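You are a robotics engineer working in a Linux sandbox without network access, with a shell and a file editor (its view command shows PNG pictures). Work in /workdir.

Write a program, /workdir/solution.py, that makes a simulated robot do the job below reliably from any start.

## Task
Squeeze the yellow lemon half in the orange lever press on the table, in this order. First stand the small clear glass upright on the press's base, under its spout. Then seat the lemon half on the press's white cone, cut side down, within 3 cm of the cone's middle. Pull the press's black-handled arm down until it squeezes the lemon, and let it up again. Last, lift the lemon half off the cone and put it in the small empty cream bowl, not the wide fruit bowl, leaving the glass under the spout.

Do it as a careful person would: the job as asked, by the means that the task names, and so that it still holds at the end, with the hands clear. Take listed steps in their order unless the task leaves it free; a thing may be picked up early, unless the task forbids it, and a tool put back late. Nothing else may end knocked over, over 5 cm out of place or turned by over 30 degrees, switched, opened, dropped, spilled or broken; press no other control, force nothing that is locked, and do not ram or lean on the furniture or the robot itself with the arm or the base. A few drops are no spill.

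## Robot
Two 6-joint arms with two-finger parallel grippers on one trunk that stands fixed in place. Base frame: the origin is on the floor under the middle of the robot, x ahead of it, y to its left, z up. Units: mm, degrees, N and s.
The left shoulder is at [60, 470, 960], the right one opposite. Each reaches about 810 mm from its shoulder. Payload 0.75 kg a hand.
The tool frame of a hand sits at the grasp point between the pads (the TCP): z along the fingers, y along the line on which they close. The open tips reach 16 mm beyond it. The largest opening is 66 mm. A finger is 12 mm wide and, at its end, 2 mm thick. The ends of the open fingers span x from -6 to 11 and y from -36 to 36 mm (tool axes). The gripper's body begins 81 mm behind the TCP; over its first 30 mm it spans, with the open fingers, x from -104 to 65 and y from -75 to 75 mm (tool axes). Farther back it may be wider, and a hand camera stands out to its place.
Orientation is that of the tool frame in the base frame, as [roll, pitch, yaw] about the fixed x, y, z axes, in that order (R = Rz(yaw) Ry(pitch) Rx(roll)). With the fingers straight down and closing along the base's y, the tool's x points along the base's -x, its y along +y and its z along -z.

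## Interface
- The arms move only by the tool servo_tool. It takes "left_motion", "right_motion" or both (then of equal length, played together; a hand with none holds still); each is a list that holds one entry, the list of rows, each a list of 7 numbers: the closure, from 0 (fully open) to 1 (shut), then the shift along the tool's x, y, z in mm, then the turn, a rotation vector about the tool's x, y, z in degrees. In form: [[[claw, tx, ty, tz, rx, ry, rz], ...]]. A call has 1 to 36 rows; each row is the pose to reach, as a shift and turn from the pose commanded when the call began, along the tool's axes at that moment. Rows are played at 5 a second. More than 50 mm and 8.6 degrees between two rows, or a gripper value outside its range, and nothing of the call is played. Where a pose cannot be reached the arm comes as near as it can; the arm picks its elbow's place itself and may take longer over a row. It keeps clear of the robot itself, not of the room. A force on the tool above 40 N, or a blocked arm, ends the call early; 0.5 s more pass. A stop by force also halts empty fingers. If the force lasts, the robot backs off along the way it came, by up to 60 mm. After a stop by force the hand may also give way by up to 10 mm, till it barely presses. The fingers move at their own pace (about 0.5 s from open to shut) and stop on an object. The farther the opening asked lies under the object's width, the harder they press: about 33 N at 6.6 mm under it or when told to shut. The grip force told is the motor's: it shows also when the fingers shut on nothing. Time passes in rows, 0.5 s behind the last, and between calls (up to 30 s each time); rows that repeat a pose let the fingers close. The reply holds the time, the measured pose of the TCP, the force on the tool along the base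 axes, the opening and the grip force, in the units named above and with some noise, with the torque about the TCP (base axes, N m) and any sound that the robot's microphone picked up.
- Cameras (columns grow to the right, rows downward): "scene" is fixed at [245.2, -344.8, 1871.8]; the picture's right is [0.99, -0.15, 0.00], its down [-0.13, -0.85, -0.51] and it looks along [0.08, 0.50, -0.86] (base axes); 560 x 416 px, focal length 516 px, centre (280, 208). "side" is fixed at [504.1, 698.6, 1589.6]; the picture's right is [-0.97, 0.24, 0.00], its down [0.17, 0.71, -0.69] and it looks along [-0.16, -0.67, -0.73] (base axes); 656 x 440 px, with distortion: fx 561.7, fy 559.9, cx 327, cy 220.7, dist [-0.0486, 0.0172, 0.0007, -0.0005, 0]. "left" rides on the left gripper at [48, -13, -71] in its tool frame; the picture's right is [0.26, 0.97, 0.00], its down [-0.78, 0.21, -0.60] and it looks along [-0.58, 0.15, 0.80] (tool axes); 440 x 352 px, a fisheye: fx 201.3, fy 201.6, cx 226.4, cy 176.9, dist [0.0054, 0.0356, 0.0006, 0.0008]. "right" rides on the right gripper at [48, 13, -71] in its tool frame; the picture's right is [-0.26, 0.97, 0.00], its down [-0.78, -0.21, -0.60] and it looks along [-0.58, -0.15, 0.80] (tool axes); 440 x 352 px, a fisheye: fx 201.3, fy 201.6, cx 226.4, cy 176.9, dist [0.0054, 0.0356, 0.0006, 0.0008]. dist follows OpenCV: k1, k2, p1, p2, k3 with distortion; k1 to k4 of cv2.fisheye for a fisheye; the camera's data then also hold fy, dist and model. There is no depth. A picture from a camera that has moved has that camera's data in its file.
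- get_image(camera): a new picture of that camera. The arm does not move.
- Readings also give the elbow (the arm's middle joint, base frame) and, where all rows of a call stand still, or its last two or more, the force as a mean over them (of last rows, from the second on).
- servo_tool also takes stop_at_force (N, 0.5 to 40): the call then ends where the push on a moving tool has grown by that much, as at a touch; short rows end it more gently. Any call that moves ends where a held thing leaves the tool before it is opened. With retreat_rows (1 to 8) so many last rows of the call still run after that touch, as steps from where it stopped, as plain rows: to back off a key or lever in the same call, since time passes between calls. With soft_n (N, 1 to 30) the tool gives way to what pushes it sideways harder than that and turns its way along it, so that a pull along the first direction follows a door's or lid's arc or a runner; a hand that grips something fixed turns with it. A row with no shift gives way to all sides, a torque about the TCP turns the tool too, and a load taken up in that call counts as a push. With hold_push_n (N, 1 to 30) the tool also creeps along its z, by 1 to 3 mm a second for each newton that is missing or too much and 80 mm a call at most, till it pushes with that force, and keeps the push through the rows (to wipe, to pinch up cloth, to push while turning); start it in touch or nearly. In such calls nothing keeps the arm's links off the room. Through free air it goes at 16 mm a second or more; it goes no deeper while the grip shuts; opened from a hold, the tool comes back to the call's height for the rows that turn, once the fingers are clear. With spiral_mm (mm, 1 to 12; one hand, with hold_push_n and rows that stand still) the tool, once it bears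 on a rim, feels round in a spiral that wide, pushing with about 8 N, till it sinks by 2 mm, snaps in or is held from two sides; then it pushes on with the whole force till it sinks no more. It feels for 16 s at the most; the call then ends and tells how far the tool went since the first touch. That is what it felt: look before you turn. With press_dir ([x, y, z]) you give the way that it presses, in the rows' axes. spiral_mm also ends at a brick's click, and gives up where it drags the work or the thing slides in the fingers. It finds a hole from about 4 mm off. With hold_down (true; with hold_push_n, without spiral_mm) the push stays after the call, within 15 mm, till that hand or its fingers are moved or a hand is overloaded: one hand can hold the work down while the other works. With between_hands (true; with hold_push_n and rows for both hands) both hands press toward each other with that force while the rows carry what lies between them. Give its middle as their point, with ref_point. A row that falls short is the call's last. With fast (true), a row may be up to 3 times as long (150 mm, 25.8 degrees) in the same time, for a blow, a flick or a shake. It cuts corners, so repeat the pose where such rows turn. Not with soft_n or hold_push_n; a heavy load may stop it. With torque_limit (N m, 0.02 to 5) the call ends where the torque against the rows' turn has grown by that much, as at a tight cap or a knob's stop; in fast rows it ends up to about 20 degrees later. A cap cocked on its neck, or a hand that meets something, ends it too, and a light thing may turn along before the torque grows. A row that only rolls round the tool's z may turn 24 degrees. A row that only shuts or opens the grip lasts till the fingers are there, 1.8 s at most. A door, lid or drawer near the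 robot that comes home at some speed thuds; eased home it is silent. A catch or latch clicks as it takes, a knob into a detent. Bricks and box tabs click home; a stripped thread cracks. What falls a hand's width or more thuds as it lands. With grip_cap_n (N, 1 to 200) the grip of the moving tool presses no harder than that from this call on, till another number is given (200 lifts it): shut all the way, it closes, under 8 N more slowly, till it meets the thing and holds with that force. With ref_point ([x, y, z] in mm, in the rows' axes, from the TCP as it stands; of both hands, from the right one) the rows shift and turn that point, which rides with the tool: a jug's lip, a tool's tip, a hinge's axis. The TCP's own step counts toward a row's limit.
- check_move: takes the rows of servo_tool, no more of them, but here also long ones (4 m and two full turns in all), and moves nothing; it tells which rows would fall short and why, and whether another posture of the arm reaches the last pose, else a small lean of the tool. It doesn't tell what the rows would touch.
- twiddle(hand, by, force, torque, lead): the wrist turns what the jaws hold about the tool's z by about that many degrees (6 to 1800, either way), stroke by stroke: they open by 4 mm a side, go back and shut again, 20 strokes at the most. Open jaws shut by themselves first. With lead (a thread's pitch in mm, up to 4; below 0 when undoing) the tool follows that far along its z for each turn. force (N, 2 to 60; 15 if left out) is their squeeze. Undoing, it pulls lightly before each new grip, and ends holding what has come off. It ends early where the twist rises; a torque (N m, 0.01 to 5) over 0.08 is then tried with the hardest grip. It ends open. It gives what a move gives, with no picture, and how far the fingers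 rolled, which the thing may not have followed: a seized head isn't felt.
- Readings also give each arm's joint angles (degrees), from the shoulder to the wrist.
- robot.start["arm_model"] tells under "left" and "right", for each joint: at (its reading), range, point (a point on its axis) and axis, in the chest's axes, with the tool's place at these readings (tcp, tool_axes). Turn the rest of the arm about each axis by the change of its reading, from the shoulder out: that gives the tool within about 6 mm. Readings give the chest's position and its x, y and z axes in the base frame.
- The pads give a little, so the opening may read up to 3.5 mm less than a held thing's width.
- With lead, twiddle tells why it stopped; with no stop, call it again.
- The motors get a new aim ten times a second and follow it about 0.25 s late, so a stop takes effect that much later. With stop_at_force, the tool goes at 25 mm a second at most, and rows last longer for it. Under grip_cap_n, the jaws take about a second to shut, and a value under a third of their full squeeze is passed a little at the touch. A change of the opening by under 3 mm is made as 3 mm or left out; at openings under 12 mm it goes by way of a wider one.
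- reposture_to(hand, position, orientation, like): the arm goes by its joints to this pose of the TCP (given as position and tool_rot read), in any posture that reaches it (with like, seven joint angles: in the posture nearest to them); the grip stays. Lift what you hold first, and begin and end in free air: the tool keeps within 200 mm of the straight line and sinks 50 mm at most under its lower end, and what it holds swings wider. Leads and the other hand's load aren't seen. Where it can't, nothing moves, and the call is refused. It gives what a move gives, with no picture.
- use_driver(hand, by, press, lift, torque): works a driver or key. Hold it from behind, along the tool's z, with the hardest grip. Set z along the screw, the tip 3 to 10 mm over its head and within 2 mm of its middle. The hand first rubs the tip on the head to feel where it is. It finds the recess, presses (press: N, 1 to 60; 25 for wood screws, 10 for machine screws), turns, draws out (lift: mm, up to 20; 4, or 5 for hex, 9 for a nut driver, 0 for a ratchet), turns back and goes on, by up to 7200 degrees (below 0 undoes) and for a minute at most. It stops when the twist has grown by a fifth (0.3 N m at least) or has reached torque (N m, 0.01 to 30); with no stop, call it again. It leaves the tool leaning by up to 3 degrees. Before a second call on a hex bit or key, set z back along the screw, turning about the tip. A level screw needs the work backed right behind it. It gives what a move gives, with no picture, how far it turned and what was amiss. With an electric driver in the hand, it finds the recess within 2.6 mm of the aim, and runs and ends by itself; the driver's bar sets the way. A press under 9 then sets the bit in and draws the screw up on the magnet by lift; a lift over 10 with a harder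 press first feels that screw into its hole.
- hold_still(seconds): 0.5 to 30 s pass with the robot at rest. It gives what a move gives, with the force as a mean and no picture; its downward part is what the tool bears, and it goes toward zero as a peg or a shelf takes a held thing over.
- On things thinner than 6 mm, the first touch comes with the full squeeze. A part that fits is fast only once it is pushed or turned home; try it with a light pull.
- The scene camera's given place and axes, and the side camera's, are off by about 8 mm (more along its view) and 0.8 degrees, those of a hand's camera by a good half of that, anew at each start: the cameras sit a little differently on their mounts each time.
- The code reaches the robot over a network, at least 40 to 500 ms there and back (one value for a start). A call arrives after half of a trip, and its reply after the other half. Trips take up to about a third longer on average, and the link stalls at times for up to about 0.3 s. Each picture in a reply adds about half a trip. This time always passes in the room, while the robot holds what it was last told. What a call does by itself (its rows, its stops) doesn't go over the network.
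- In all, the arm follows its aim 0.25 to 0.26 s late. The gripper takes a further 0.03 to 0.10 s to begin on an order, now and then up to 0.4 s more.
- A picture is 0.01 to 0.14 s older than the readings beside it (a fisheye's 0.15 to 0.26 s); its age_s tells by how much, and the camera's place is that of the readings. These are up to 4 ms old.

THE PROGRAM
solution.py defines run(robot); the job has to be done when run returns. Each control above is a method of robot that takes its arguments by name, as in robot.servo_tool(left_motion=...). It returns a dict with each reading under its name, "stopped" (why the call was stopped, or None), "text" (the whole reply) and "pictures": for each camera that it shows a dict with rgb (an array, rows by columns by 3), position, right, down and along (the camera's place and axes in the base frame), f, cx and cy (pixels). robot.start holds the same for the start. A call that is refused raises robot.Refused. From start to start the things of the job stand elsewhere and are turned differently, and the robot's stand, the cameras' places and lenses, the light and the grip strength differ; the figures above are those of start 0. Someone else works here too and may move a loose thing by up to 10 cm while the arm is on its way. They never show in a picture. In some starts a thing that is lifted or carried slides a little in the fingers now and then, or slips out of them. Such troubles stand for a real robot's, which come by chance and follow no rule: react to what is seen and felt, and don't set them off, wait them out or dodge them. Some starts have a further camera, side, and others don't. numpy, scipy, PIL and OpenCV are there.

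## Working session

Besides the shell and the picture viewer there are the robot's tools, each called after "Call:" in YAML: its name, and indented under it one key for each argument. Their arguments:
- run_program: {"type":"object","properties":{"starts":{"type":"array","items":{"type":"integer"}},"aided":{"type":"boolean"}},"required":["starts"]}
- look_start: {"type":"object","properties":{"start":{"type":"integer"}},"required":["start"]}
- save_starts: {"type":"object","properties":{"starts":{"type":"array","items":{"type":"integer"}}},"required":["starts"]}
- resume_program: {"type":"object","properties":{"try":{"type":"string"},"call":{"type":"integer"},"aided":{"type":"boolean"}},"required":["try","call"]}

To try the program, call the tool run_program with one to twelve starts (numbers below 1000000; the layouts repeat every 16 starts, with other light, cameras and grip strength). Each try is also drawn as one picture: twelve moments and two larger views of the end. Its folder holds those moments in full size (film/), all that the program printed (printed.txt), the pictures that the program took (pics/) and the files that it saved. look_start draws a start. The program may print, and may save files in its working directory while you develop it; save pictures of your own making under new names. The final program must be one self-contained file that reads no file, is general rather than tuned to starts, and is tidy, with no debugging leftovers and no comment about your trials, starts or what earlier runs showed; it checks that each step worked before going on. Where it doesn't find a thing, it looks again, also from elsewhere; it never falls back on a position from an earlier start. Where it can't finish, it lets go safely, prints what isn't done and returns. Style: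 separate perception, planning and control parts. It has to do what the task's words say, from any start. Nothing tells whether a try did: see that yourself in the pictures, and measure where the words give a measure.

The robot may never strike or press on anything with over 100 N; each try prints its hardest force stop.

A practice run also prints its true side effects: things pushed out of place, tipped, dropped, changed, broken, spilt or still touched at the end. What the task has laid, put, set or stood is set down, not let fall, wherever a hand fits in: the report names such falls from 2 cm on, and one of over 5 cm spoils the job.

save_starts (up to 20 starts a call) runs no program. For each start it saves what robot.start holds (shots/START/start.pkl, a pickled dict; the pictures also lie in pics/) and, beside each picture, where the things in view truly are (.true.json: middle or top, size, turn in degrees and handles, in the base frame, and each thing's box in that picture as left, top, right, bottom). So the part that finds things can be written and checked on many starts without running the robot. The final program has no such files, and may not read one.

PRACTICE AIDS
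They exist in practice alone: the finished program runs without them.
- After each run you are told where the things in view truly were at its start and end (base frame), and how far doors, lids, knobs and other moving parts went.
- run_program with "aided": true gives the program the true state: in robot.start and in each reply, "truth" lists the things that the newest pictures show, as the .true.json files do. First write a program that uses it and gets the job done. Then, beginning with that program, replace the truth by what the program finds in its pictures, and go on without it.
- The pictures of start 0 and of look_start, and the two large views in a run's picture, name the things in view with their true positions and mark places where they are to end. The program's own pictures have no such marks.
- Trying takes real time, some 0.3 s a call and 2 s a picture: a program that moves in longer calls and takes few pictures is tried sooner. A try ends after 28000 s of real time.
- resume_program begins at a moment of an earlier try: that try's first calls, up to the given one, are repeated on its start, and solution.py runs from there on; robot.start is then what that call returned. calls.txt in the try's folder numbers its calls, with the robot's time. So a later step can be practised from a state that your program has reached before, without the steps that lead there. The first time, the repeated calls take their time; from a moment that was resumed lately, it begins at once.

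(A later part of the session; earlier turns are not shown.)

Call:
run_program:
  starts: [4000,4001,4002,4003,4004,4005,4006,4007,4008,4009,4010,4011]

```text
start 4000: the program ran to its end; ended at 276 s after 119 calls; force stops 0; side effects: none; picture: runs/028_start4000/film.png
truly, at the start (base frame, mm): juice glass middle [418.0, -98.0, 790.0], turned -31.0 degrees; juice spout stand top [373.0, 100.0, 760.0], turned -90.0 degrees; lemon half middle [287.0, -57.0, 763.0], turned -178.0 degrees; citrus press middle [451.0, 100.0, 858.0], turned -90.0 degrees; citrus press arm middle [528.0, 100.0, 1098.0], turned to -0.0 degrees (shut 0.0, open 78.0); dessert bowl middle [402.0, 258.0, 771.0], turned 82.0 degrees; carrot baby food jar lid middle [330.0, 510.0, 808.0], turned -90.0 degrees; carrot baby food jar middle [330.0, 510.0, 778.0], turned -90.0 degrees; toddler spoon middle [330.0, 400.0, 748.0], turned 102.0 degrees; letter block middle [330.0, -290.0, 765.0], turned 90.0 degrees
truly, at the end (base frame, mm): juice glass middle [370.0, 106.0, 806.0], turned -30.0 degrees; juice spout stand top [373.0, 100.0, 760.0], turned -90.0 degrees; lemon half middle [397.0, 259.0, 772.0], turned -87.0 degrees; citrus press middle [451.0, 100.0, 858.0], turned -90.0 degrees; citrus press arm middle [528.0, 100.0, 1098.0], turned to -0.0 degrees (shut 0.0, open 78.0); dessert bowl middle [402.0, 258.0, 771.0], turned 82.0 degrees; carrot baby food jar lid middle [330.0, 510.0, 808.0], turned -90.0 degrees; carrot baby food jar middle [330.0, 510.0, 778.0], turned -90.0 degrees; toddler spoon middle [330.0, 400.0, 748.0], turned 102.0 degrees; letter block middle [330.0, -290.0, 765.0], turned 90.0 degrees
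truly, parts that move: citrus press arm turns from 0 (shut) to 78 (open) degrees: -0 at the start, -0 to 63.1 on the way, -0 at the end; reamer cone slides from 0 (shut) to 4 (open) mm: -0 at the start, -0 to 4 on the way, -0 at the end; left table drawer slides from 0 (shut) to 260 (open) mm: 0 at the start, 0 to 0 on the way, 0 at the end; right table drawer slides from 0 (shut) to 260 (open) mm: 0 at the start, 0 to 0 on the way, 0 at the end; nook window sash slides from 0 (shut) to 470 (open) mm: -0 at the start, -0 to -0 on the way, -0 at the end

start 4001: the program ran to its end; ended at 196 s after 101 calls; force stops 0; side effects: none; picture: runs/028_start4001/film.png
truly, at the start (base frame, mm): juice glass middle [481.0, 16.0, 790.0], turned -41.0 degrees; juice spout stand top [423.0, 150.0, 760.0], turned -90.0 degrees; lemon half middle [307.0, -32.0, 763.0], turned -4.0 degrees; citrus press middle [501.0, 150.0, 858.0], turned -90.0 degrees; citrus press arm middle [578.0, 150.0, 1098.0], turned to -0.0 degrees (shut 0.0, open 78.0); dessert bowl middle [385.0, 321.0, 771.0], turned -103.0 degrees; carrot baby food jar lid middle [380.0, 560.0, 808.0], turned -90.0 degrees; carrot baby food jar middle [380.0, 560.0, 778.0], turned -90.0 degrees; toddler spoon middle [380.0, 450.0, 748.0], turned 102.0 degrees
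truly, at the end (base frame, mm): juice glass middle [417.0, 147.0, 806.0], turned -47.0 degrees; juice spout stand top [423.0, 150.0, 760.0], turned -90.0 degrees; lemon half middle [381.0, 325.0, 773.0], turned 43.0 degrees; citrus press middle [501.0, 150.0, 858.0], turned -90.0 degrees; citrus press arm middle [578.0, 150.0, 1098.0], turned to -0.0 degrees (shut 0.0, open 78.0); dessert bowl middle [385.0, 321.0, 771.0], turned -103.0 degrees; carrot baby food jar lid middle [380.0, 560.0, 808.0], turned -90.0 degrees; carrot baby food jar middle [380.0, 560.0, 778.0], turned -90.0 degrees; toddler spoon middle [380.0, 450.0, 748.0], turned 102.0 degrees
truly, parts that move: citrus press arm turns from 0 (shut) to 78 (open) degrees: -0 at the start, -0 to 62.8 on the way, -0 at the end; reamer cone slides from 0 (shut) to 4 (open) mm: -0 at the start, -0 to 4 on the way, -0 at the end; left table drawer slides from 0 (shut) to 260 (open) mm: 0 at the start, 0 to 0 on the way, 0 at the end; nook window sash slides from 0 (shut) to 470 (open) mm: -0 at the start, -0 to -0 on the way, -0 at the end

start 4002: the program ran to its end; ended at 207 s after 104 calls; force stops 0; side effects: none; picture: runs/028_start4002/film.png
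truly, at the start (base frame, mm): juice glass middle [482.0, -9.0, 790.0], turned -99.0 degrees; juice spout stand top [486.0, 142.0, 760.0], turned -86.0 degrees; lemon half middle [293.0, 13.0, 763.0], turned 100.0 degrees; citrus press middle [564.0, 148.0, 858.0], turned -86.0 degrees; citrus press arm middle [641.0, 153.0, 1098.0], turned to -0.0 degrees (shut 0.0, open 78.0); dessert bowl middle [411.0, 324.0, 771.0], turned 29.0 degrees; carrot baby food jar lid middle [380.0, 560.0, 808.0], turned -90.0 degrees; carrot baby food jar middle [380.0, 560.0, 778.0], turned -90.0 degrees; toddler spoon middle [380.0, 450.0, 748.0], turned 102.0 degrees
truly, at the end (base frame, mm): juice glass middle [482.0, 140.0, 806.0], turned -96.0 degrees; juice spout stand top [486.0, 142.0, 760.0], turned -86.0 degrees; lemon half middle [408.0, 327.0, 772.0], turned -161.0 degrees; citrus press middle [564.0, 148.0, 858.0], turned -86.0 degrees; citrus press arm middle [640.0, 153.0, 1098.0], turned to -0.0 degrees (shut 0.0, open 78.0); dessert bowl middle [411.0, 324.0, 771.0], turned 29.0 degrees; carrot baby food jar lid middle [380.0, 560.0, 808.0], turned -90.0 degrees; carrot baby food jar middle [380.0, 560.0, 778.0], turned -90.0 degrees; toddler spoon middle [380.0, 450.0, 748.0], turned 102.0 degrees
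truly, parts that move: citrus press arm turns from 0 (shut) to 78 (open) degrees: -0 at the start, -0 to 62.9 on the way, -0 at the end; reamer cone slides from 0 (shut) to 4 (open) mm: -0 at the start, -0 to 4 on the way, -0 at the end; nook window sash slides from 0 (shut) to 470 (open) mm: -0 at the start, -0 to -0 on the way, -0 at the end

start 4003: the program ran to its end; ended at 204 s after 94 calls; force stops 0; side effects: none; picture: runs/028_start4003/film.png
truly, at the start (base frame, mm): juice glass middle [430.0, 1.0, 790.0], turned 94.0 degrees; juice spout stand top [440.0, 128.0, 760.0], turned -92.0 degrees; lemon half middle [291.0, 23.0, 763.0], turned 55.0 degrees; citrus press middle [518.0, 126.0, 858.0], turned -92.0 degrees; citrus press arm middle [595.0, 123.0, 1098.0], turned to -0.0 degrees (shut 0.0, open 78.0); dessert bowl middle [376.0, 316.0, 771.0], turned -19.0 degrees; carrot baby food jar lid middle [380.0, 560.0, 808.0], turned -90.0 degrees; carrot baby food jar middle [380.0, 560.0, 778.0], turned -90.0 degrees; toddler spoon middle [380.0, 450.0, 748.0], turned 102.0 degrees
truly, at the end (base frame, mm): juice glass middle [438.0, 130.0, 806.0], turned 91.0 degrees; juice spout stand top [440.0, 128.0, 760.0], turned -92.0 degrees; lemon half middle [370.0, 318.0, 773.0], turned 127.0 degrees; citrus press middle [518.0, 126.0, 858.0], turned -92.0 degrees; citrus press arm middle [595.0, 123.0, 1098.0], turned to -0.0 degrees (shut 0.0, open 78.0); dessert bowl middle [376.0, 316.0, 771.0], turned -19.0 degrees; carrot baby food jar lid middle [380.0, 560.0, 808.0], turned -90.0 degrees; carrot baby food jar middle [380.0, 560.0, 778.0], turned -90.0 degrees; toddler spoon middle [380.0, 450.0, 748.0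], turned 102.0 degrees
truly, parts that move: citrus press arm turns from 0 (shut) to 78 (open) degrees: -0 at the start, -0 to 62.8 on the way, -0 at the end; reamer cone slides from 0 (shut) to 4 (open) mm: -0 at the start, -0 to 4 on the way, -0 at the end; left table drawer slides from 0 (shut) to 260 (open) mm: 0 at the start, 0 to 0 on the way, 0 at the end; nook window sash slides from 0 (shut) to 470 (open) mm: -0 at the start, -0 to -0 on the way, -0 at the end

start 4004: the program ran to its end; ended at 704 s after 253 calls; force stops 0; side effects: juice glass tipped; picture: runs/028_start4004/film.png
truly, at the start (base frame, mm): juice glass middle [420.0, -39.0, 790.0], turned 37.0 degrees; juice spout stand top [411.0, 109.0, 760.0], turned -93.0 degrees; lemon half middle [316.0, -77.0, 763.0], turned 99.0 degrees; citrus press middle [489.0, 106.0, 858.0], turned -93.0 degrees; citrus press arm middle [566.0, 102.0, 1098.0], turned to -0.0 degrees (shut 0.0, open 78.0); dessert bowl middle [333.0, 269.0, 771.0], turned -102.0 degrees; carrot baby food jar lid middle [330.0, 510.0, 808.0], turned -90.0 degrees; carrot baby food jar middle [330.0, 510.0, 778.0], turned -90.0 degrees; toddler spoon middle [330.0, 400.0, 748.0], turned 102.0 degrees; letter block middle [330.0, -290.0, 765.0], turned 90.0 degrees
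truly, at the end (base frame, mm): juice glass middle [229.0, -53.0, 776.0], turned 40.0 degrees; juice spout stand top [411.0, 109.0, 760.0], turned -93.0 degrees; lemon half middle [316.0, -77.0, 763.0], turned 99.0 degrees; citrus press middle [489.0, 106.0, 858.0], turned -93.0 degrees; citrus press arm middle [566.0, 102.0, 1098.0], turned to -0.0 degrees (shut 0.0, open 78.0); dessert bowl middle [333.0, 269.0, 771.0], turned -102.0 degrees; carrot baby food jar lid middle [330.0, 510.0, 808.0], turned -90.0 degrees; carrot baby food jar middle [330.0, 510.0, 778.0], turned -90.0 degrees; toddler spoon middle [330.0, 400.0, 748.0], turned 102.0 degrees; letter block middle [330.0, -290.0, 765.0], turned 90.0 degrees
truly, parts that move: citrus press arm turns from 0 (shut) to 78 (open) degrees: -0 at the start, -0 to -0 on the way, -0 at the end; reamer cone slides from 0 (shut) to 4 (open) mm: -0 at the start, -0 to -0 on the way, -0 at the end; left table drawer slides from 0 (shut) to 260 (open) mm: 0 at the start, 0 to 0 on the way, 0 at the end
stand_glass: the left arm was stopped: stopped in row 14 (left hand): the held thing left the tool; the commanded pose is now the measured one
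stand_glass: the glass is not where it was
stand_glass: the glass was not found
stand_glass: the glass was not found
stand_glass: the glass was not found
stand_glass: the glass was not found
stand_glass: the glass was not found
stand_glass: the glass was not found
stand_glass: the glass was not found
stand_glass: the glass was not found
stand_glass: the glass was not found
stand_glass: the glass was not found
Not done: stand the glass under the spout; seat the lemon half on the cone; squeeze the lemon half; put the lemon half in the small bowl; leave the glass under the spout (the glass was not found).

start 4005: the program ran to its end; ended at 277 s after 138 calls; force stops 0; side effects: none; picture: runs/028_start4005/film.png
truly, at the start (base frame, mm): juice glass middle [463.0, -63.0, 790.0], turned -57.0 degrees; juice spout stand top [423.0, 100.0, 760.0], turned -90.0 degrees; lemon half middle [284.0, -184.0, 763.0], turned -98.0 degrees; citrus press middle [501.0, 100.0, 858.0], turned -90.0 degrees; citrus press arm middle [578.0, 100.0, 1098.0], turned to -0.0 degrees (shut 0.0, open 78.0); dessert bowl middle [450.0, 264.0, 771.0], turned -163.0 degrees; carrot baby food jar lid middle [380.0, 510.0, 808.0], turned -90.0 degrees; carrot baby food jar middle [380.0, 510.0, 778.0], turned -90.0 degrees; toddler spoon middle [380.0, 400.0, 748.0], turned 102.0 degrees; letter block middle [380.0, -290.0, 765.0], turned 90.0 degrees
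truly, at the end (base frame, mm): juice glass middle [425.0, 92.0, 806.0], turned -38.0 degrees; juice spout stand top [423.0, 100.0, 760.0], turned -90.0 degrees; lemon half middle [446.0, 264.0, 772.0], turned -57.0 degrees; citrus press middle [501.0, 100.0, 858.0], turned -90.0 degrees; citrus press arm middle [578.0, 100.0, 1098.0], turned to -0.0 degrees (shut 0.0, open 78.0); dessert bowl middle [450.0, 264.0, 771.0], turned -163.0 degrees; carrot baby food jar lid middle [380.0, 510.0, 808.0], turned -90.0 degrees; carrot baby food jar middle [380.0, 510.0, 778.0], turned -90.0 degrees; toddler spoon middle [380.0, 400.0, 748.0], turned 102.0 degrees; letter block middle [380.0, -290.0, 765.0], turned 90.0 degrees
truly, parts that move: citrus press arm turns from 0 (shut) to 78 (open) degrees: -0 at the start, -0 to 62.9 on the way, -0 at the end; reamer cone slides from 0 (shut) to 4 (open) mm: -0 at the start, -0 to 4 on the way, -0 at the end; left table drawer slides from 0 (shut) to 260 (open) mm: 0 at the start, 0 to 0 on the way, 0 at the end; nook window sash slides from 0 (shut) to 470 (open) mm: -0 at the start, -0 to -0 on the way, -0 at the end
seat_lemon: the left arm was stopped: stopped in row 5 (left hand): the held thing left the tool; the commanded pose is now the measured one

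start 4006: the program ran to its end; ended at 282 s after 119 calls; force stops 0; side effects: none; picture: runs/028_start4006/film.png
truly, at the start (base frame, mm): juice glass middle [480.0, -183.0, 790.0], turned 31.0 degrees; juice spout stand top [396.0, 58.0, 760.0], turned -91.0 degrees; lemon half middle [295.0, -183.0, 763.0], turned 95.0 degrees; citrus press middle [474.0, 56.0, 858.0], turned -91.0 degrees; citrus press arm middle [551.0, 55.0, 1098.0], turned to -0.0 degrees (shut 0.0, open 78.0); dessert bowl middle [388.0, 234.0, 771.0], turned 89.0 degrees; carrot baby food jar lid middle [380.0, 460.0, 808.0], turned -90.0 degrees; carrot baby food jar middle [380.0, 460.0, 778.0], turned -90.0 degrees; letter block middle [380.0, -340.0, 765.0], turned 90.0 degrees; toddler spoon middle [380.0, 350.0, 748.0], turned 102.0 degrees
truly, at the end (base frame, mm): juice glass middle [394.0, 58.0, 806.0], turned 28.0 degrees; juice spout stand top [396.0, 58.0, 760.0], turned -91.0 degrees; lemon half middle [382.0, 236.0, 773.0], turned 116.0 degrees; citrus press middle [474.0, 56.0, 858.0], turned -91.0 degrees; citrus press arm middle [551.0, 55.0, 1098.0], turned to -0.0 degrees (shut 0.0, open 78.0); dessert bowl middle [388.0, 233.0, 771.0], turned 88.0 degrees; carrot baby food jar lid middle [380.0, 460.0, 808.0], turned -90.0 degrees; carrot baby food jar middle [380.0, 460.0, 778.0], turned -90.0 degrees; letter block middle [380.0, -340.0, 765.0], turned 90.0 degrees; toddler spoon middle [380.0, 350.0, 748.0], turned 102.0 degrees
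truly, parts that move: citrus press arm turns from 0 (shut) to 78 (open) degrees: -0 at the start, -0 to 63 on the way, -0 at the end; reamer cone slides from 0 (shut) to 4 (open) mm: -0 at the start, -0 to 4 on the way, -0 at the end; left table drawer slides from 0 (shut) to 260 (open) mm: 0 at the start, 0 to 0 on the way, 0 at the end; right table drawer slides from 0 (shut) to 260 (open) mm: 0 at the start, 0 to 0 on the way, 0 at the end; nook window sash slides from 0 (shut) to 470 (open) mm: -0 at the start, -0 to -0 on the way, -0 at the end
seat_lemon: the left arm was stopped: stopped in row 6 (left hand): the held thing left the tool; the commanded pose is now the measured one
seat_lemon: the left hand cannot get at the lemon

start 4007: the program ran to its end; ended at 636 s after 235 calls; force stops 0; side effects: none; picture: runs/028_start4007/film.png
truly, at the start (base frame, mm): juice glass middle [408.0, 29.0, 790.0], turned -110.0 degrees; juice spout stand top [373.0, 200.0, 760.0], turned -90.0 degrees; lemon half middle [295.0, 44.0, 763.0], turned 69.0 degrees; citrus press middle [451.0, 200.0, 858.0], turned -90.0 degrees; citrus press arm middle [528.0, 200.0, 1098.0], turned to -0.0 degrees (shut 0.0, open 78.0); dessert bowl middle [339.0, 364.0, 771.0], turned 76.0 degrees; carrot baby food jar lid middle [330.0, 610.0, 808.0], turned -90.0 degrees; reamer cone middle [490.0, 200.0, 914.0], slid to -0.0 (shut 0.0, open 4.0); toddler spoon middle [330.0, 500.0, 748.0], turned 102.0 degrees; carrot baby food jar middle [330.0, 610.0, 778.0], turned -90.0 degrees
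truly, at the end (base frame, mm): juice glass middle [370.0, 196.0, 806.0], turned -116.0 degrees; juice spout stand top [373.0, 200.0, 760.0], turned -90.0 degrees; lemon half middle [429.0, 539.0, 763.0], turned -128.0 degrees; citrus press middle [451.0, 200.0, 858.0], turned -90.0 degrees; citrus press arm middle [528.0, 200.0, 1098.0], turned to -0.0 degrees (shut 0.0, open 78.0); dessert bowl middle [342.0, 359.0, 771.0], turned 88.0 degrees; carrot baby food jar lid middle [330.0, 610.0, 808.0], turned -90.0 degrees; carrot baby food jar middle [330.0, 610.0, 778.0], turned -90.0 degrees; toddler spoon middle [330.0, 500.0, 748.0], turned 102.0 degrees; reamer cone middle [490.0, 200.0, 914.0], slid to -0.0 (shut 0.0, open 4.0)
truly, parts that move: citrus press arm turns from 0 (shut) to 78 (open) degrees: -0 at the start, -0 to 62.9 on the way, -0 at the end; reamer cone slides from 0 (shut) to 4 (open) mm: -0 at the start, -0 to 4 on the way, -0 at the end; left table drawer slides from 0 (shut) to 260 (open) mm: 0 at the start, 0 to 0 on the way, 0 at the end; nook window sash slides from 0 (shut) to 470 (open) mm: -0 at the start, -0 to -0 on the way, -0 at the end
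bowl_lemon: the lemon is not where it was
bowl_lemon: the left arm was stopped: stopped in row 27 (left hand): the held thing left the tool; the commanded pose is now the measured one
bowl_lemon: the lemon lies otherwise than planned
bowl_lemon: the left arm was stopped: stopped in row 15 (left hand): the held thing left the tool; the commanded pose is now the measured one
bowl_lemon: the lemon lies otherwise than planned
bowl_lemon: the lemon lies otherwise than planned
bowl_lemon: the lemon lies otherwise than planned
bowl_lemon: the left arm was stopped: stopped in row 15 (left hand): the held thing left the tool; the commanded pose is now the measured one
bowl_lemon: the lemon lies otherwise than planned
bowl_lemon: the lemon lies otherwise than planned
Not done: put the lemon half in the small bowl; leave the glass under the spout (the lemon lies otherwise than planned).

start 4008: the program ran to its end; ended at 175 s after 92 calls; force stops 0; side effects: none; picture: runs/028_start4008/film.png
truly, at the start (base frame, mm): juice glass middle [441.0, -23.0, 790.0], turned -22.0 degrees; juice spout stand top [423.0, 150.0, 760.0], turned -90.0 degrees; lemon half middle [339.0, -33.0, 763.0], turned -77.0 degrees; citrus press middle [501.0, 150.0, 858.0], turned -90.0 degrees; citrus press arm middle [578.0, 150.0, 1098.0], turned to -0.0 degrees (shut 0.0, open 78.0); dessert bowl middle [440.0, 315.0, 771.0], turned -70.0 degrees; carrot baby food jar lid middle [380.0, 560.0, 808.0], turned -90.0 degrees; carrot baby food jar middle [380.0, 560.0, 778.0], turned -90.0 degrees; toddler spoon middle [380.0, 450.0, 748.0], turned 102.0 degrees
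truly, at the end (base frame, mm): juice glass middle [420.0, 152.0, 806.0], turned -11.0 degrees; juice spout stand top [423.0, 150.0, 760.0], turned -90.0 degrees; lemon half middle [436.0, 318.0, 772.0], turned -69.0 degrees; citrus press middle [501.0, 150.0, 858.0], turned -90.0 degrees; citrus press arm middle [578.0, 150.0, 1098.0], turned to -0.0 degrees (shut 0.0, open 78.0); dessert bowl middle [440.0, 315.0, 771.0], turned -70.0 degrees; carrot baby food jar lid middle [380.0, 560.0, 808.0], turned -90.0 degrees; carrot baby food jar middle [380.0, 560.0, 778.0], turned -90.0 degrees; toddler spoon middle [380.0, 450.0, 748.0], turned 102.0 degrees
truly, parts that move: citrus press arm turns from 0 (shut) to 78 (open) degrees: -0 at the start, -0 to 62.7 on the way, -0 at the end; reamer cone slides from 0 (shut) to 4 (open) mm: -0 at the start, -0 to 4 on the way, -0 at the end; right table drawer slides from 0 (shut) to 260 (open) mm: 0 at the start, 0 to 0 on the way, 0 at the end; left table drawer slides from 0 (shut) to 260 (open) mm: 0 at the start, 0 to 0 on the way, 0 at the end; nook window sash slides from 0 (shut) to 470 (open) mm: -0 at the start, -0 to -0 on the way, -0 at the end

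start 4009: the program ran to its end; ended at 209 s after 116 calls; force stops 0; side effects: none; picture: runs/028_start4009/film.png
truly, at the start (base frame, mm): juice glass middle [473.0, -101.0, 790.0], turned 103.0 degrees; juice spout stand top [423.0, 100.0, 760.0], turned -90.0 degrees; lemon half middle [313.0, 24.0, 763.0], turned -117.0 degrees; citrus press middle [501.0, 100.0, 858.0], turned -90.0 degrees; citrus press arm middle [578.0, 100.0, 1098.0], turned to -0.0 degrees (shut 0.0, open 78.0); dessert bowl middle [333.0, 290.0, 771.0], turned -86.0 degrees; carrot baby food jar lid middle [380.0, 510.0, 808.0], turned -90.0 degrees; carrot baby food jar middle [380.0, 510.0, 778.0], turned -90.0 degrees; toddler spoon middle [380.0, 400.0, 748.0], turned 102.0 degrees; letter block middle [380.0, -290.0, 765.0], turned 90.0 degrees
truly, at the end (base frame, mm): juice glass middle [416.0, 100.0, 806.0], turned 124.0 degrees; juice spout stand top [423.0, 100.0, 760.0], turned -90.0 degrees; lemon half middle [329.0, 293.0, 772.0], turned 135.0 degrees; citrus press middle [501.0, 100.0, 858.0], turned -90.0 degrees; citrus press arm middle [578.0, 100.0, 1098.0], turned to -0.0 degrees (shut 0.0, open 78.0); dessert bowl middle [333.0, 290.0, 771.0], turned -86.0 degrees; carrot baby food jar lid middle [380.0, 510.0, 808.0], turned -90.0 degrees; carrot baby food jar middle [380.0, 510.0, 778.0], turned -90.0 degrees; toddler spoon middle [380.0, 400.0, 748.0], turned 102.0 degrees; letter block middle [380.0, -290.0, 765.0], turned 90.0 degrees
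truly, parts that move: citrus press arm turns from 0 (shut) to 78 (open) degrees: -0 at the start, -0 to 62.6 on the way, -0 at the end; reamer cone slides from 0 (shut) to 4 (open) mm: -0 at the start, -0 to 4 on the way, -0 at the end; right table drawer slides from 0 (shut) to 260 (open) mm: 0 at the start, 0 to 0 on the way, 0 at the end; left table drawer slides from 0 (shut) to 260 (open) mm: 0 at the start, 0 to 0 on the way, 0 at the end; nook window sash slides from 0 (shut) to 470 (open) mm: -0 at the start, -0 to -0 on the way, -0 at the end

start 4010: the program ran to its end; ended at 184 s after 91 calls; force stops 0; side effects: none; picture: runs/028_start4010/film.png
truly, at the start (base frame, mm): juice glass middle [475.0, -80.0, 790.0], turned 96.0 degrees; juice spout stand top [484.0, 133.0, 760.0], turned -84.0 degrees; lemon half middle [326.0, 20.0, 763.0], turned 163.0 degrees; citrus press middle [561.0, 141.0, 858.0], turned -84.0 degrees; citrus press arm middle [637.0, 149.0, 1098.0], turned to -0.0 degrees (shut 0.0, open 78.0); dessert bowl middle [475.0, 334.0, 771.0], turned -94.0 degrees; carrot baby food jar lid middle [380.0, 560.0, 808.0], turned -90.0 degrees; carrot baby food jar middle [380.0, 560.0, 778.0], turned -90.0 degrees; toddler spoon middle [380.0, 450.0, 748.0], turned 102.0 degrees
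truly, at the end (base frame, mm): juice glass middle [478.0, 136.0, 806.0], turned 116.0 degrees; juice spout stand top [484.0, 133.0, 760.0], turned -84.0 degrees; lemon half middle [473.0, 335.0, 771.0], turned -135.0 degrees; citrus press middle [561.0, 141.0, 858.0], turned -84.0 degrees; citrus press arm middle [637.0, 149.0, 1098.0], turned to -0.0 degrees (shut 0.0, open 78.0); dessert bowl middle [475.0, 334.0, 771.0], turned -94.0 degrees; carrot baby food jar lid middle [380.0, 560.0, 808.0], turned -90.0 degrees; carrot baby food jar middle [380.0, 560.0, 778.0], turned -90.0 degrees; toddler spoon middle [380.0, 450.0, 748.0], turned 102.0 degrees
truly, parts that move: citrus press arm turns from 0 (shut) to 78 (open) degrees: -0 at the start, -0 to 63 on the way, -0 at the end; reamer cone slides from 0 (shut) to 4 (open) mm: -0 at the start, -0 to 4 on the way, -0 at the end; nook window sash slides from 0 (shut) to 470 (open) mm: -0 at the start, -0 to -0 on the way, -0 at the end

start 4011: the program ran to its end; ended at 248 s after 120 calls; force stops 0; side effects: none; picture: runs/028_start4011/film.png
truly, at the start (base frame, mm): juice glass middle [487.0, -121.0, 790.0], turned -175.0 degrees; juice spout stand top [423.0, 100.0, 760.0], turned -90.0 degrees; lemon half middle [417.0, -28.0, 763.0], turned -17.0 degrees; citrus press middle [501.0, 100.0, 858.0], turned -90.0 degrees; citrus press arm middle [578.0, 100.0, 1098.0], turned to -0.0 degrees (shut 0.0, open 78.0); dessert bowl middle [464.0, 261.0, 771.0], turned 75.0 degrees; carrot baby food jar lid middle [380.0, 510.0, 808.0], turned -90.0 degrees; carrot baby food jar middle [380.0, 510.0, 778.0], turned -90.0 degrees; toddler spoon middle [380.0, 400.0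, 748.0], turned 102.0 degrees; letter block middle [380.0, -290.0, 765.0], turned 90.0 degrees
truly, at the end (base frame, mm): juice glass middle [429.0, 108.0, 806.0], turned -128.0 degrees; juice spout stand top [423.0, 100.0, 760.0], turned -90.0 degrees; lemon half middle [464.0, 261.0, 770.0], turned -36.0 degrees; citrus press middle [501.0, 100.0, 858.0], turned -90.0 degrees; citrus press arm middle [578.0, 100.0, 1098.0], turned to -0.0 degrees (shut 0.0, open 78.0); dessert bowl middle [464.0, 261.0, 771.0], turned 75.0 degrees; carrot baby food jar lid middle [380.0, 510.0, 808.0], turned -90.0 degrees; carrot baby food jar middle [380.0, 510.0, 778.0], turned -90.0 degrees; toddler spoon middle [380.0, 400.0, 748.0], turned 102.0 degrees; letter block middle [380.0, -290.0, 765.0], turned 90.0 degrees
truly, parts that move: citrus press arm turns from 0 (shut) to 78 (open) degrees: -0 at the start, -0 to 62.9 on the way, -0 at the end; reamer cone slides from 0 (shut) to 4 (open) mm: -0 at the start, -0 to 4 on the way, -0 at the end; left table drawer slides from 0 (shut) to 260 (open) mm: 0 at the start, 0 to 0 on the way, 0 at the end; right table drawer slides from 0 (shut) to 260 (open) mm: 0 at the start, 0 to 0 on the way, 0 at the end; nook window sash slides from 0 (shut) to 470 (open) mm: -0 at the start, -0 to -0 on the way, -0 at the end
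```

View /workdir/runs/028_start4004/film.png

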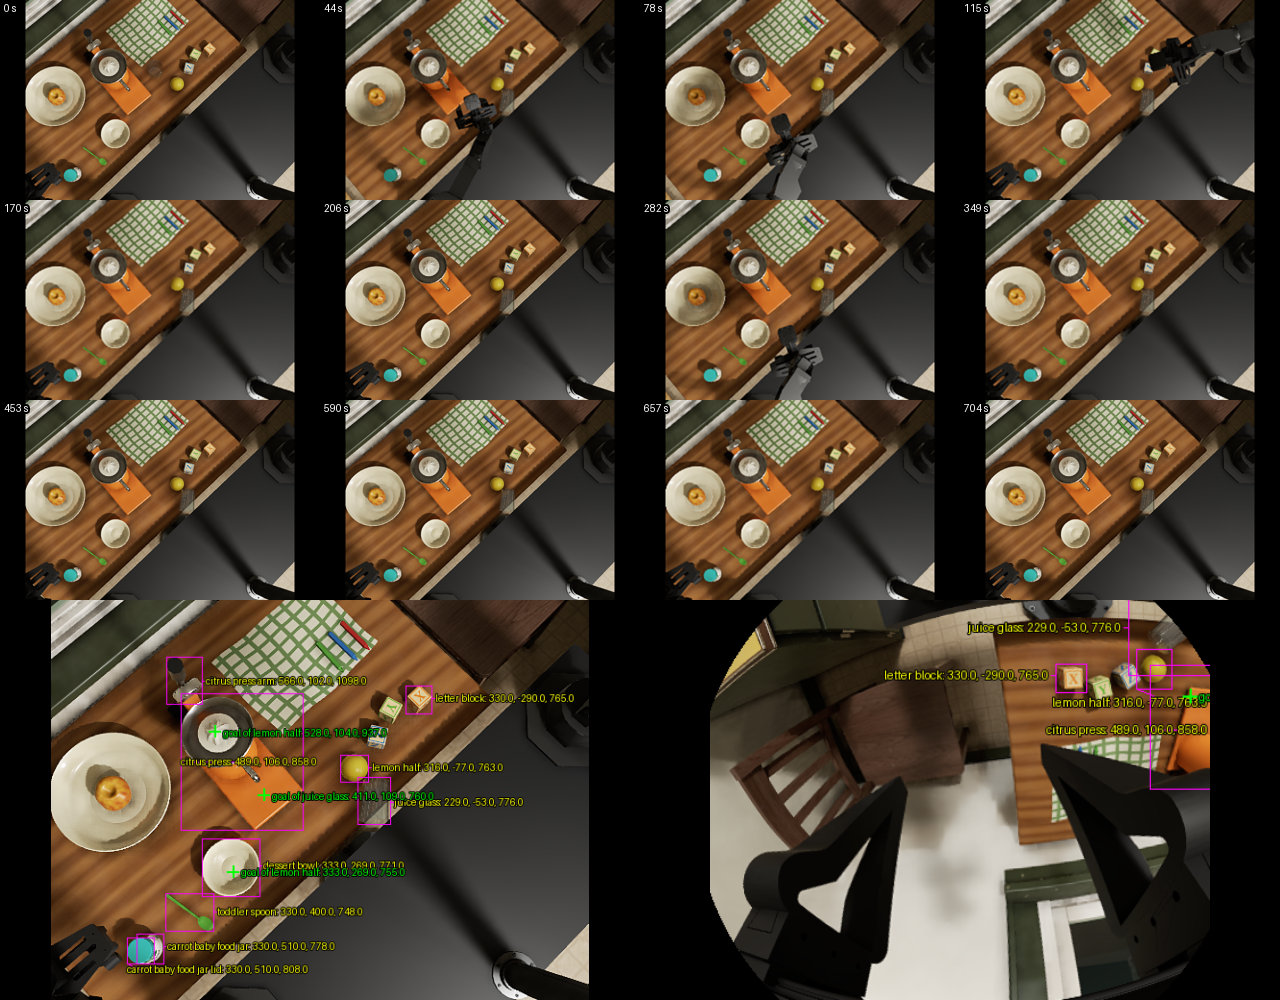

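View /workdir/runs/028_start4007/film.png

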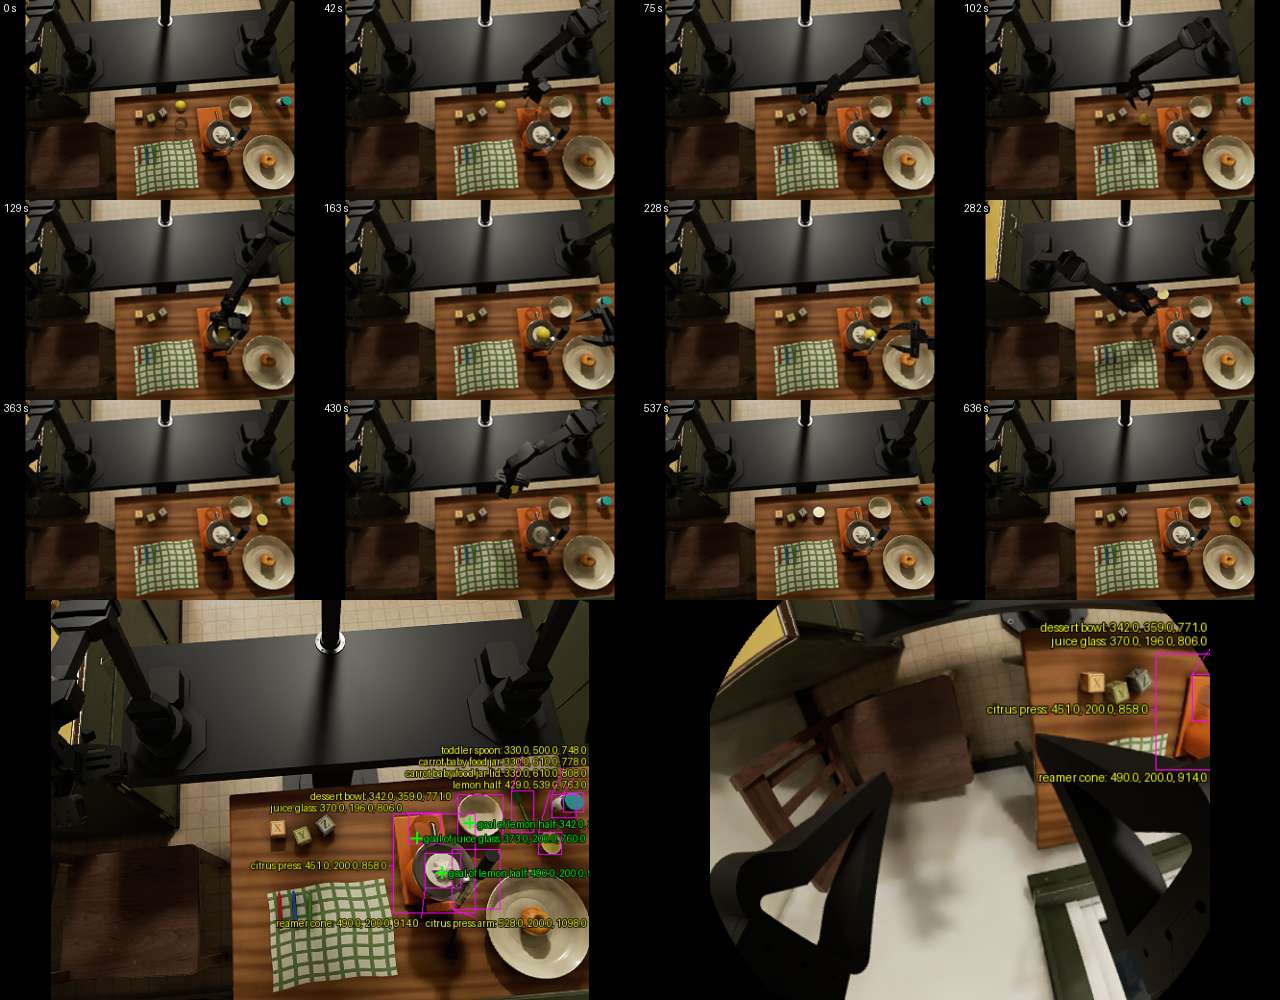

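```bash
cd /workdir; ls runs/028_start4004 runs/028_start4004/pics | head -30; head -30 runs/028_start4004/calls.txt | cut -c1-200; cat dev/res.py; cat dev/x21.py
```

```text
runs/028_start4004:
calls.txt
film
film.png
pics
printed.txt
solution.py

runs/028_start4004/pics:
000_left.json
000_left.png
000_right.json
000_right.png
000_scene.json
000_scene.png
000_side.json
000_side.png
001_scene.json
001_scene.png
004_left.json
004_left.png
007_left.json
007_left.png
010_left.json
010_left.png
015_left.json
015_left.png
024_left.json
024_left.png
026_left.json
1 0.2 s get_image
2 5.7 s servo_tool
3 5.9 s get_image
4 23.9 s servo_tool
5 24.1 s get_image
6 26.0 s servo_tool
7 27.8 s servo_tool
8 28.0 s get_image
9 30.4 s servo_tool
10 32.9 s servo_tool
11 34.5 s servo_tool
12 34.7 s get_image
13 38.8 s servo_tool
14 40.2 s servo_tool
15 42.5 s servo_tool
16 44.0 s servo_tool
17 59.4 s servo_tool
18 59.6 s get_image
19 61.9 s servo_tool
20 62.1 s get_image
21 64.5 s servo_tool
22 69.4 s servo_tool
23 69.6 s get_image
24 72.7 s servo_tool
25 72.9 s get_image
26 77.8 s servo_tool
27 78.0 s get_image
28 84.4 s servo_tool
29 84.6 s get_image
30 85.9 s get_image
import pickle
def resumed(robot, chain, s):
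    """A Job in the state after the given calls (chain of (run, last call))."""
    st = pickle.load(open(f'/workdir/shots/{s}/start.pkl', 'rb'))
    L = [e for run, call in chain for e in pickle.load(open(f'/workdir/runs/{run}/log.pkl', 'rb')) if e['n'] <= call]
    robot.start = st; job = Job(robot)
    for arm in job.arms:
        side = arm.side
        for e in L:
            if e['kind'] == 'move' and side + '_motion' in e['args']:
                row = e['args'][side + '_motion'][0][-1]; arm.aim = arm.aim.then(Pose(np.array(row[1:4]), turn(row[4:]))); arm.closure = row[0]
                q = arm.joints; arm._take(e['read']); arm.sense = np.where(abs(arm.joints - q) > 0.1, np.sign(arm.joints - q), arm.sense)
                if e['read']['stopped']: arm.aim = arm.read
            elif 'state' in e and e['cam'] == side:
                S = e['state']; arm.eye.mount_shifts = list(S['shifts'])
                if 'nudge' in S: arm.eye.nudge, arm.eye.offsets, arm.eye.covariance, arm.eye.fixed_at = S['nudge'].copy(), S['offsets'].copy(), S['cov'].copy(), S['fixed']
    job.layout = job.lookout.layout = Layout(Pose(*S['press'])); job.handling = Handling(job.lookout)
    job.layout.glass = job.layout.stand
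    return job
def run(robot):
    job = resumed(robot, [('014_start7', 61)], 7); arm, layout, H = job.left, job.layout, job.handling
    job.lookout.overlook(arm); layout.bowl = None; job.lookout.confirmed.clear()
    job.lookout.find_again('bowl'); job.lookout.find_again('lemon')
    job.persist(job.seat_lemon); job.finish()
```

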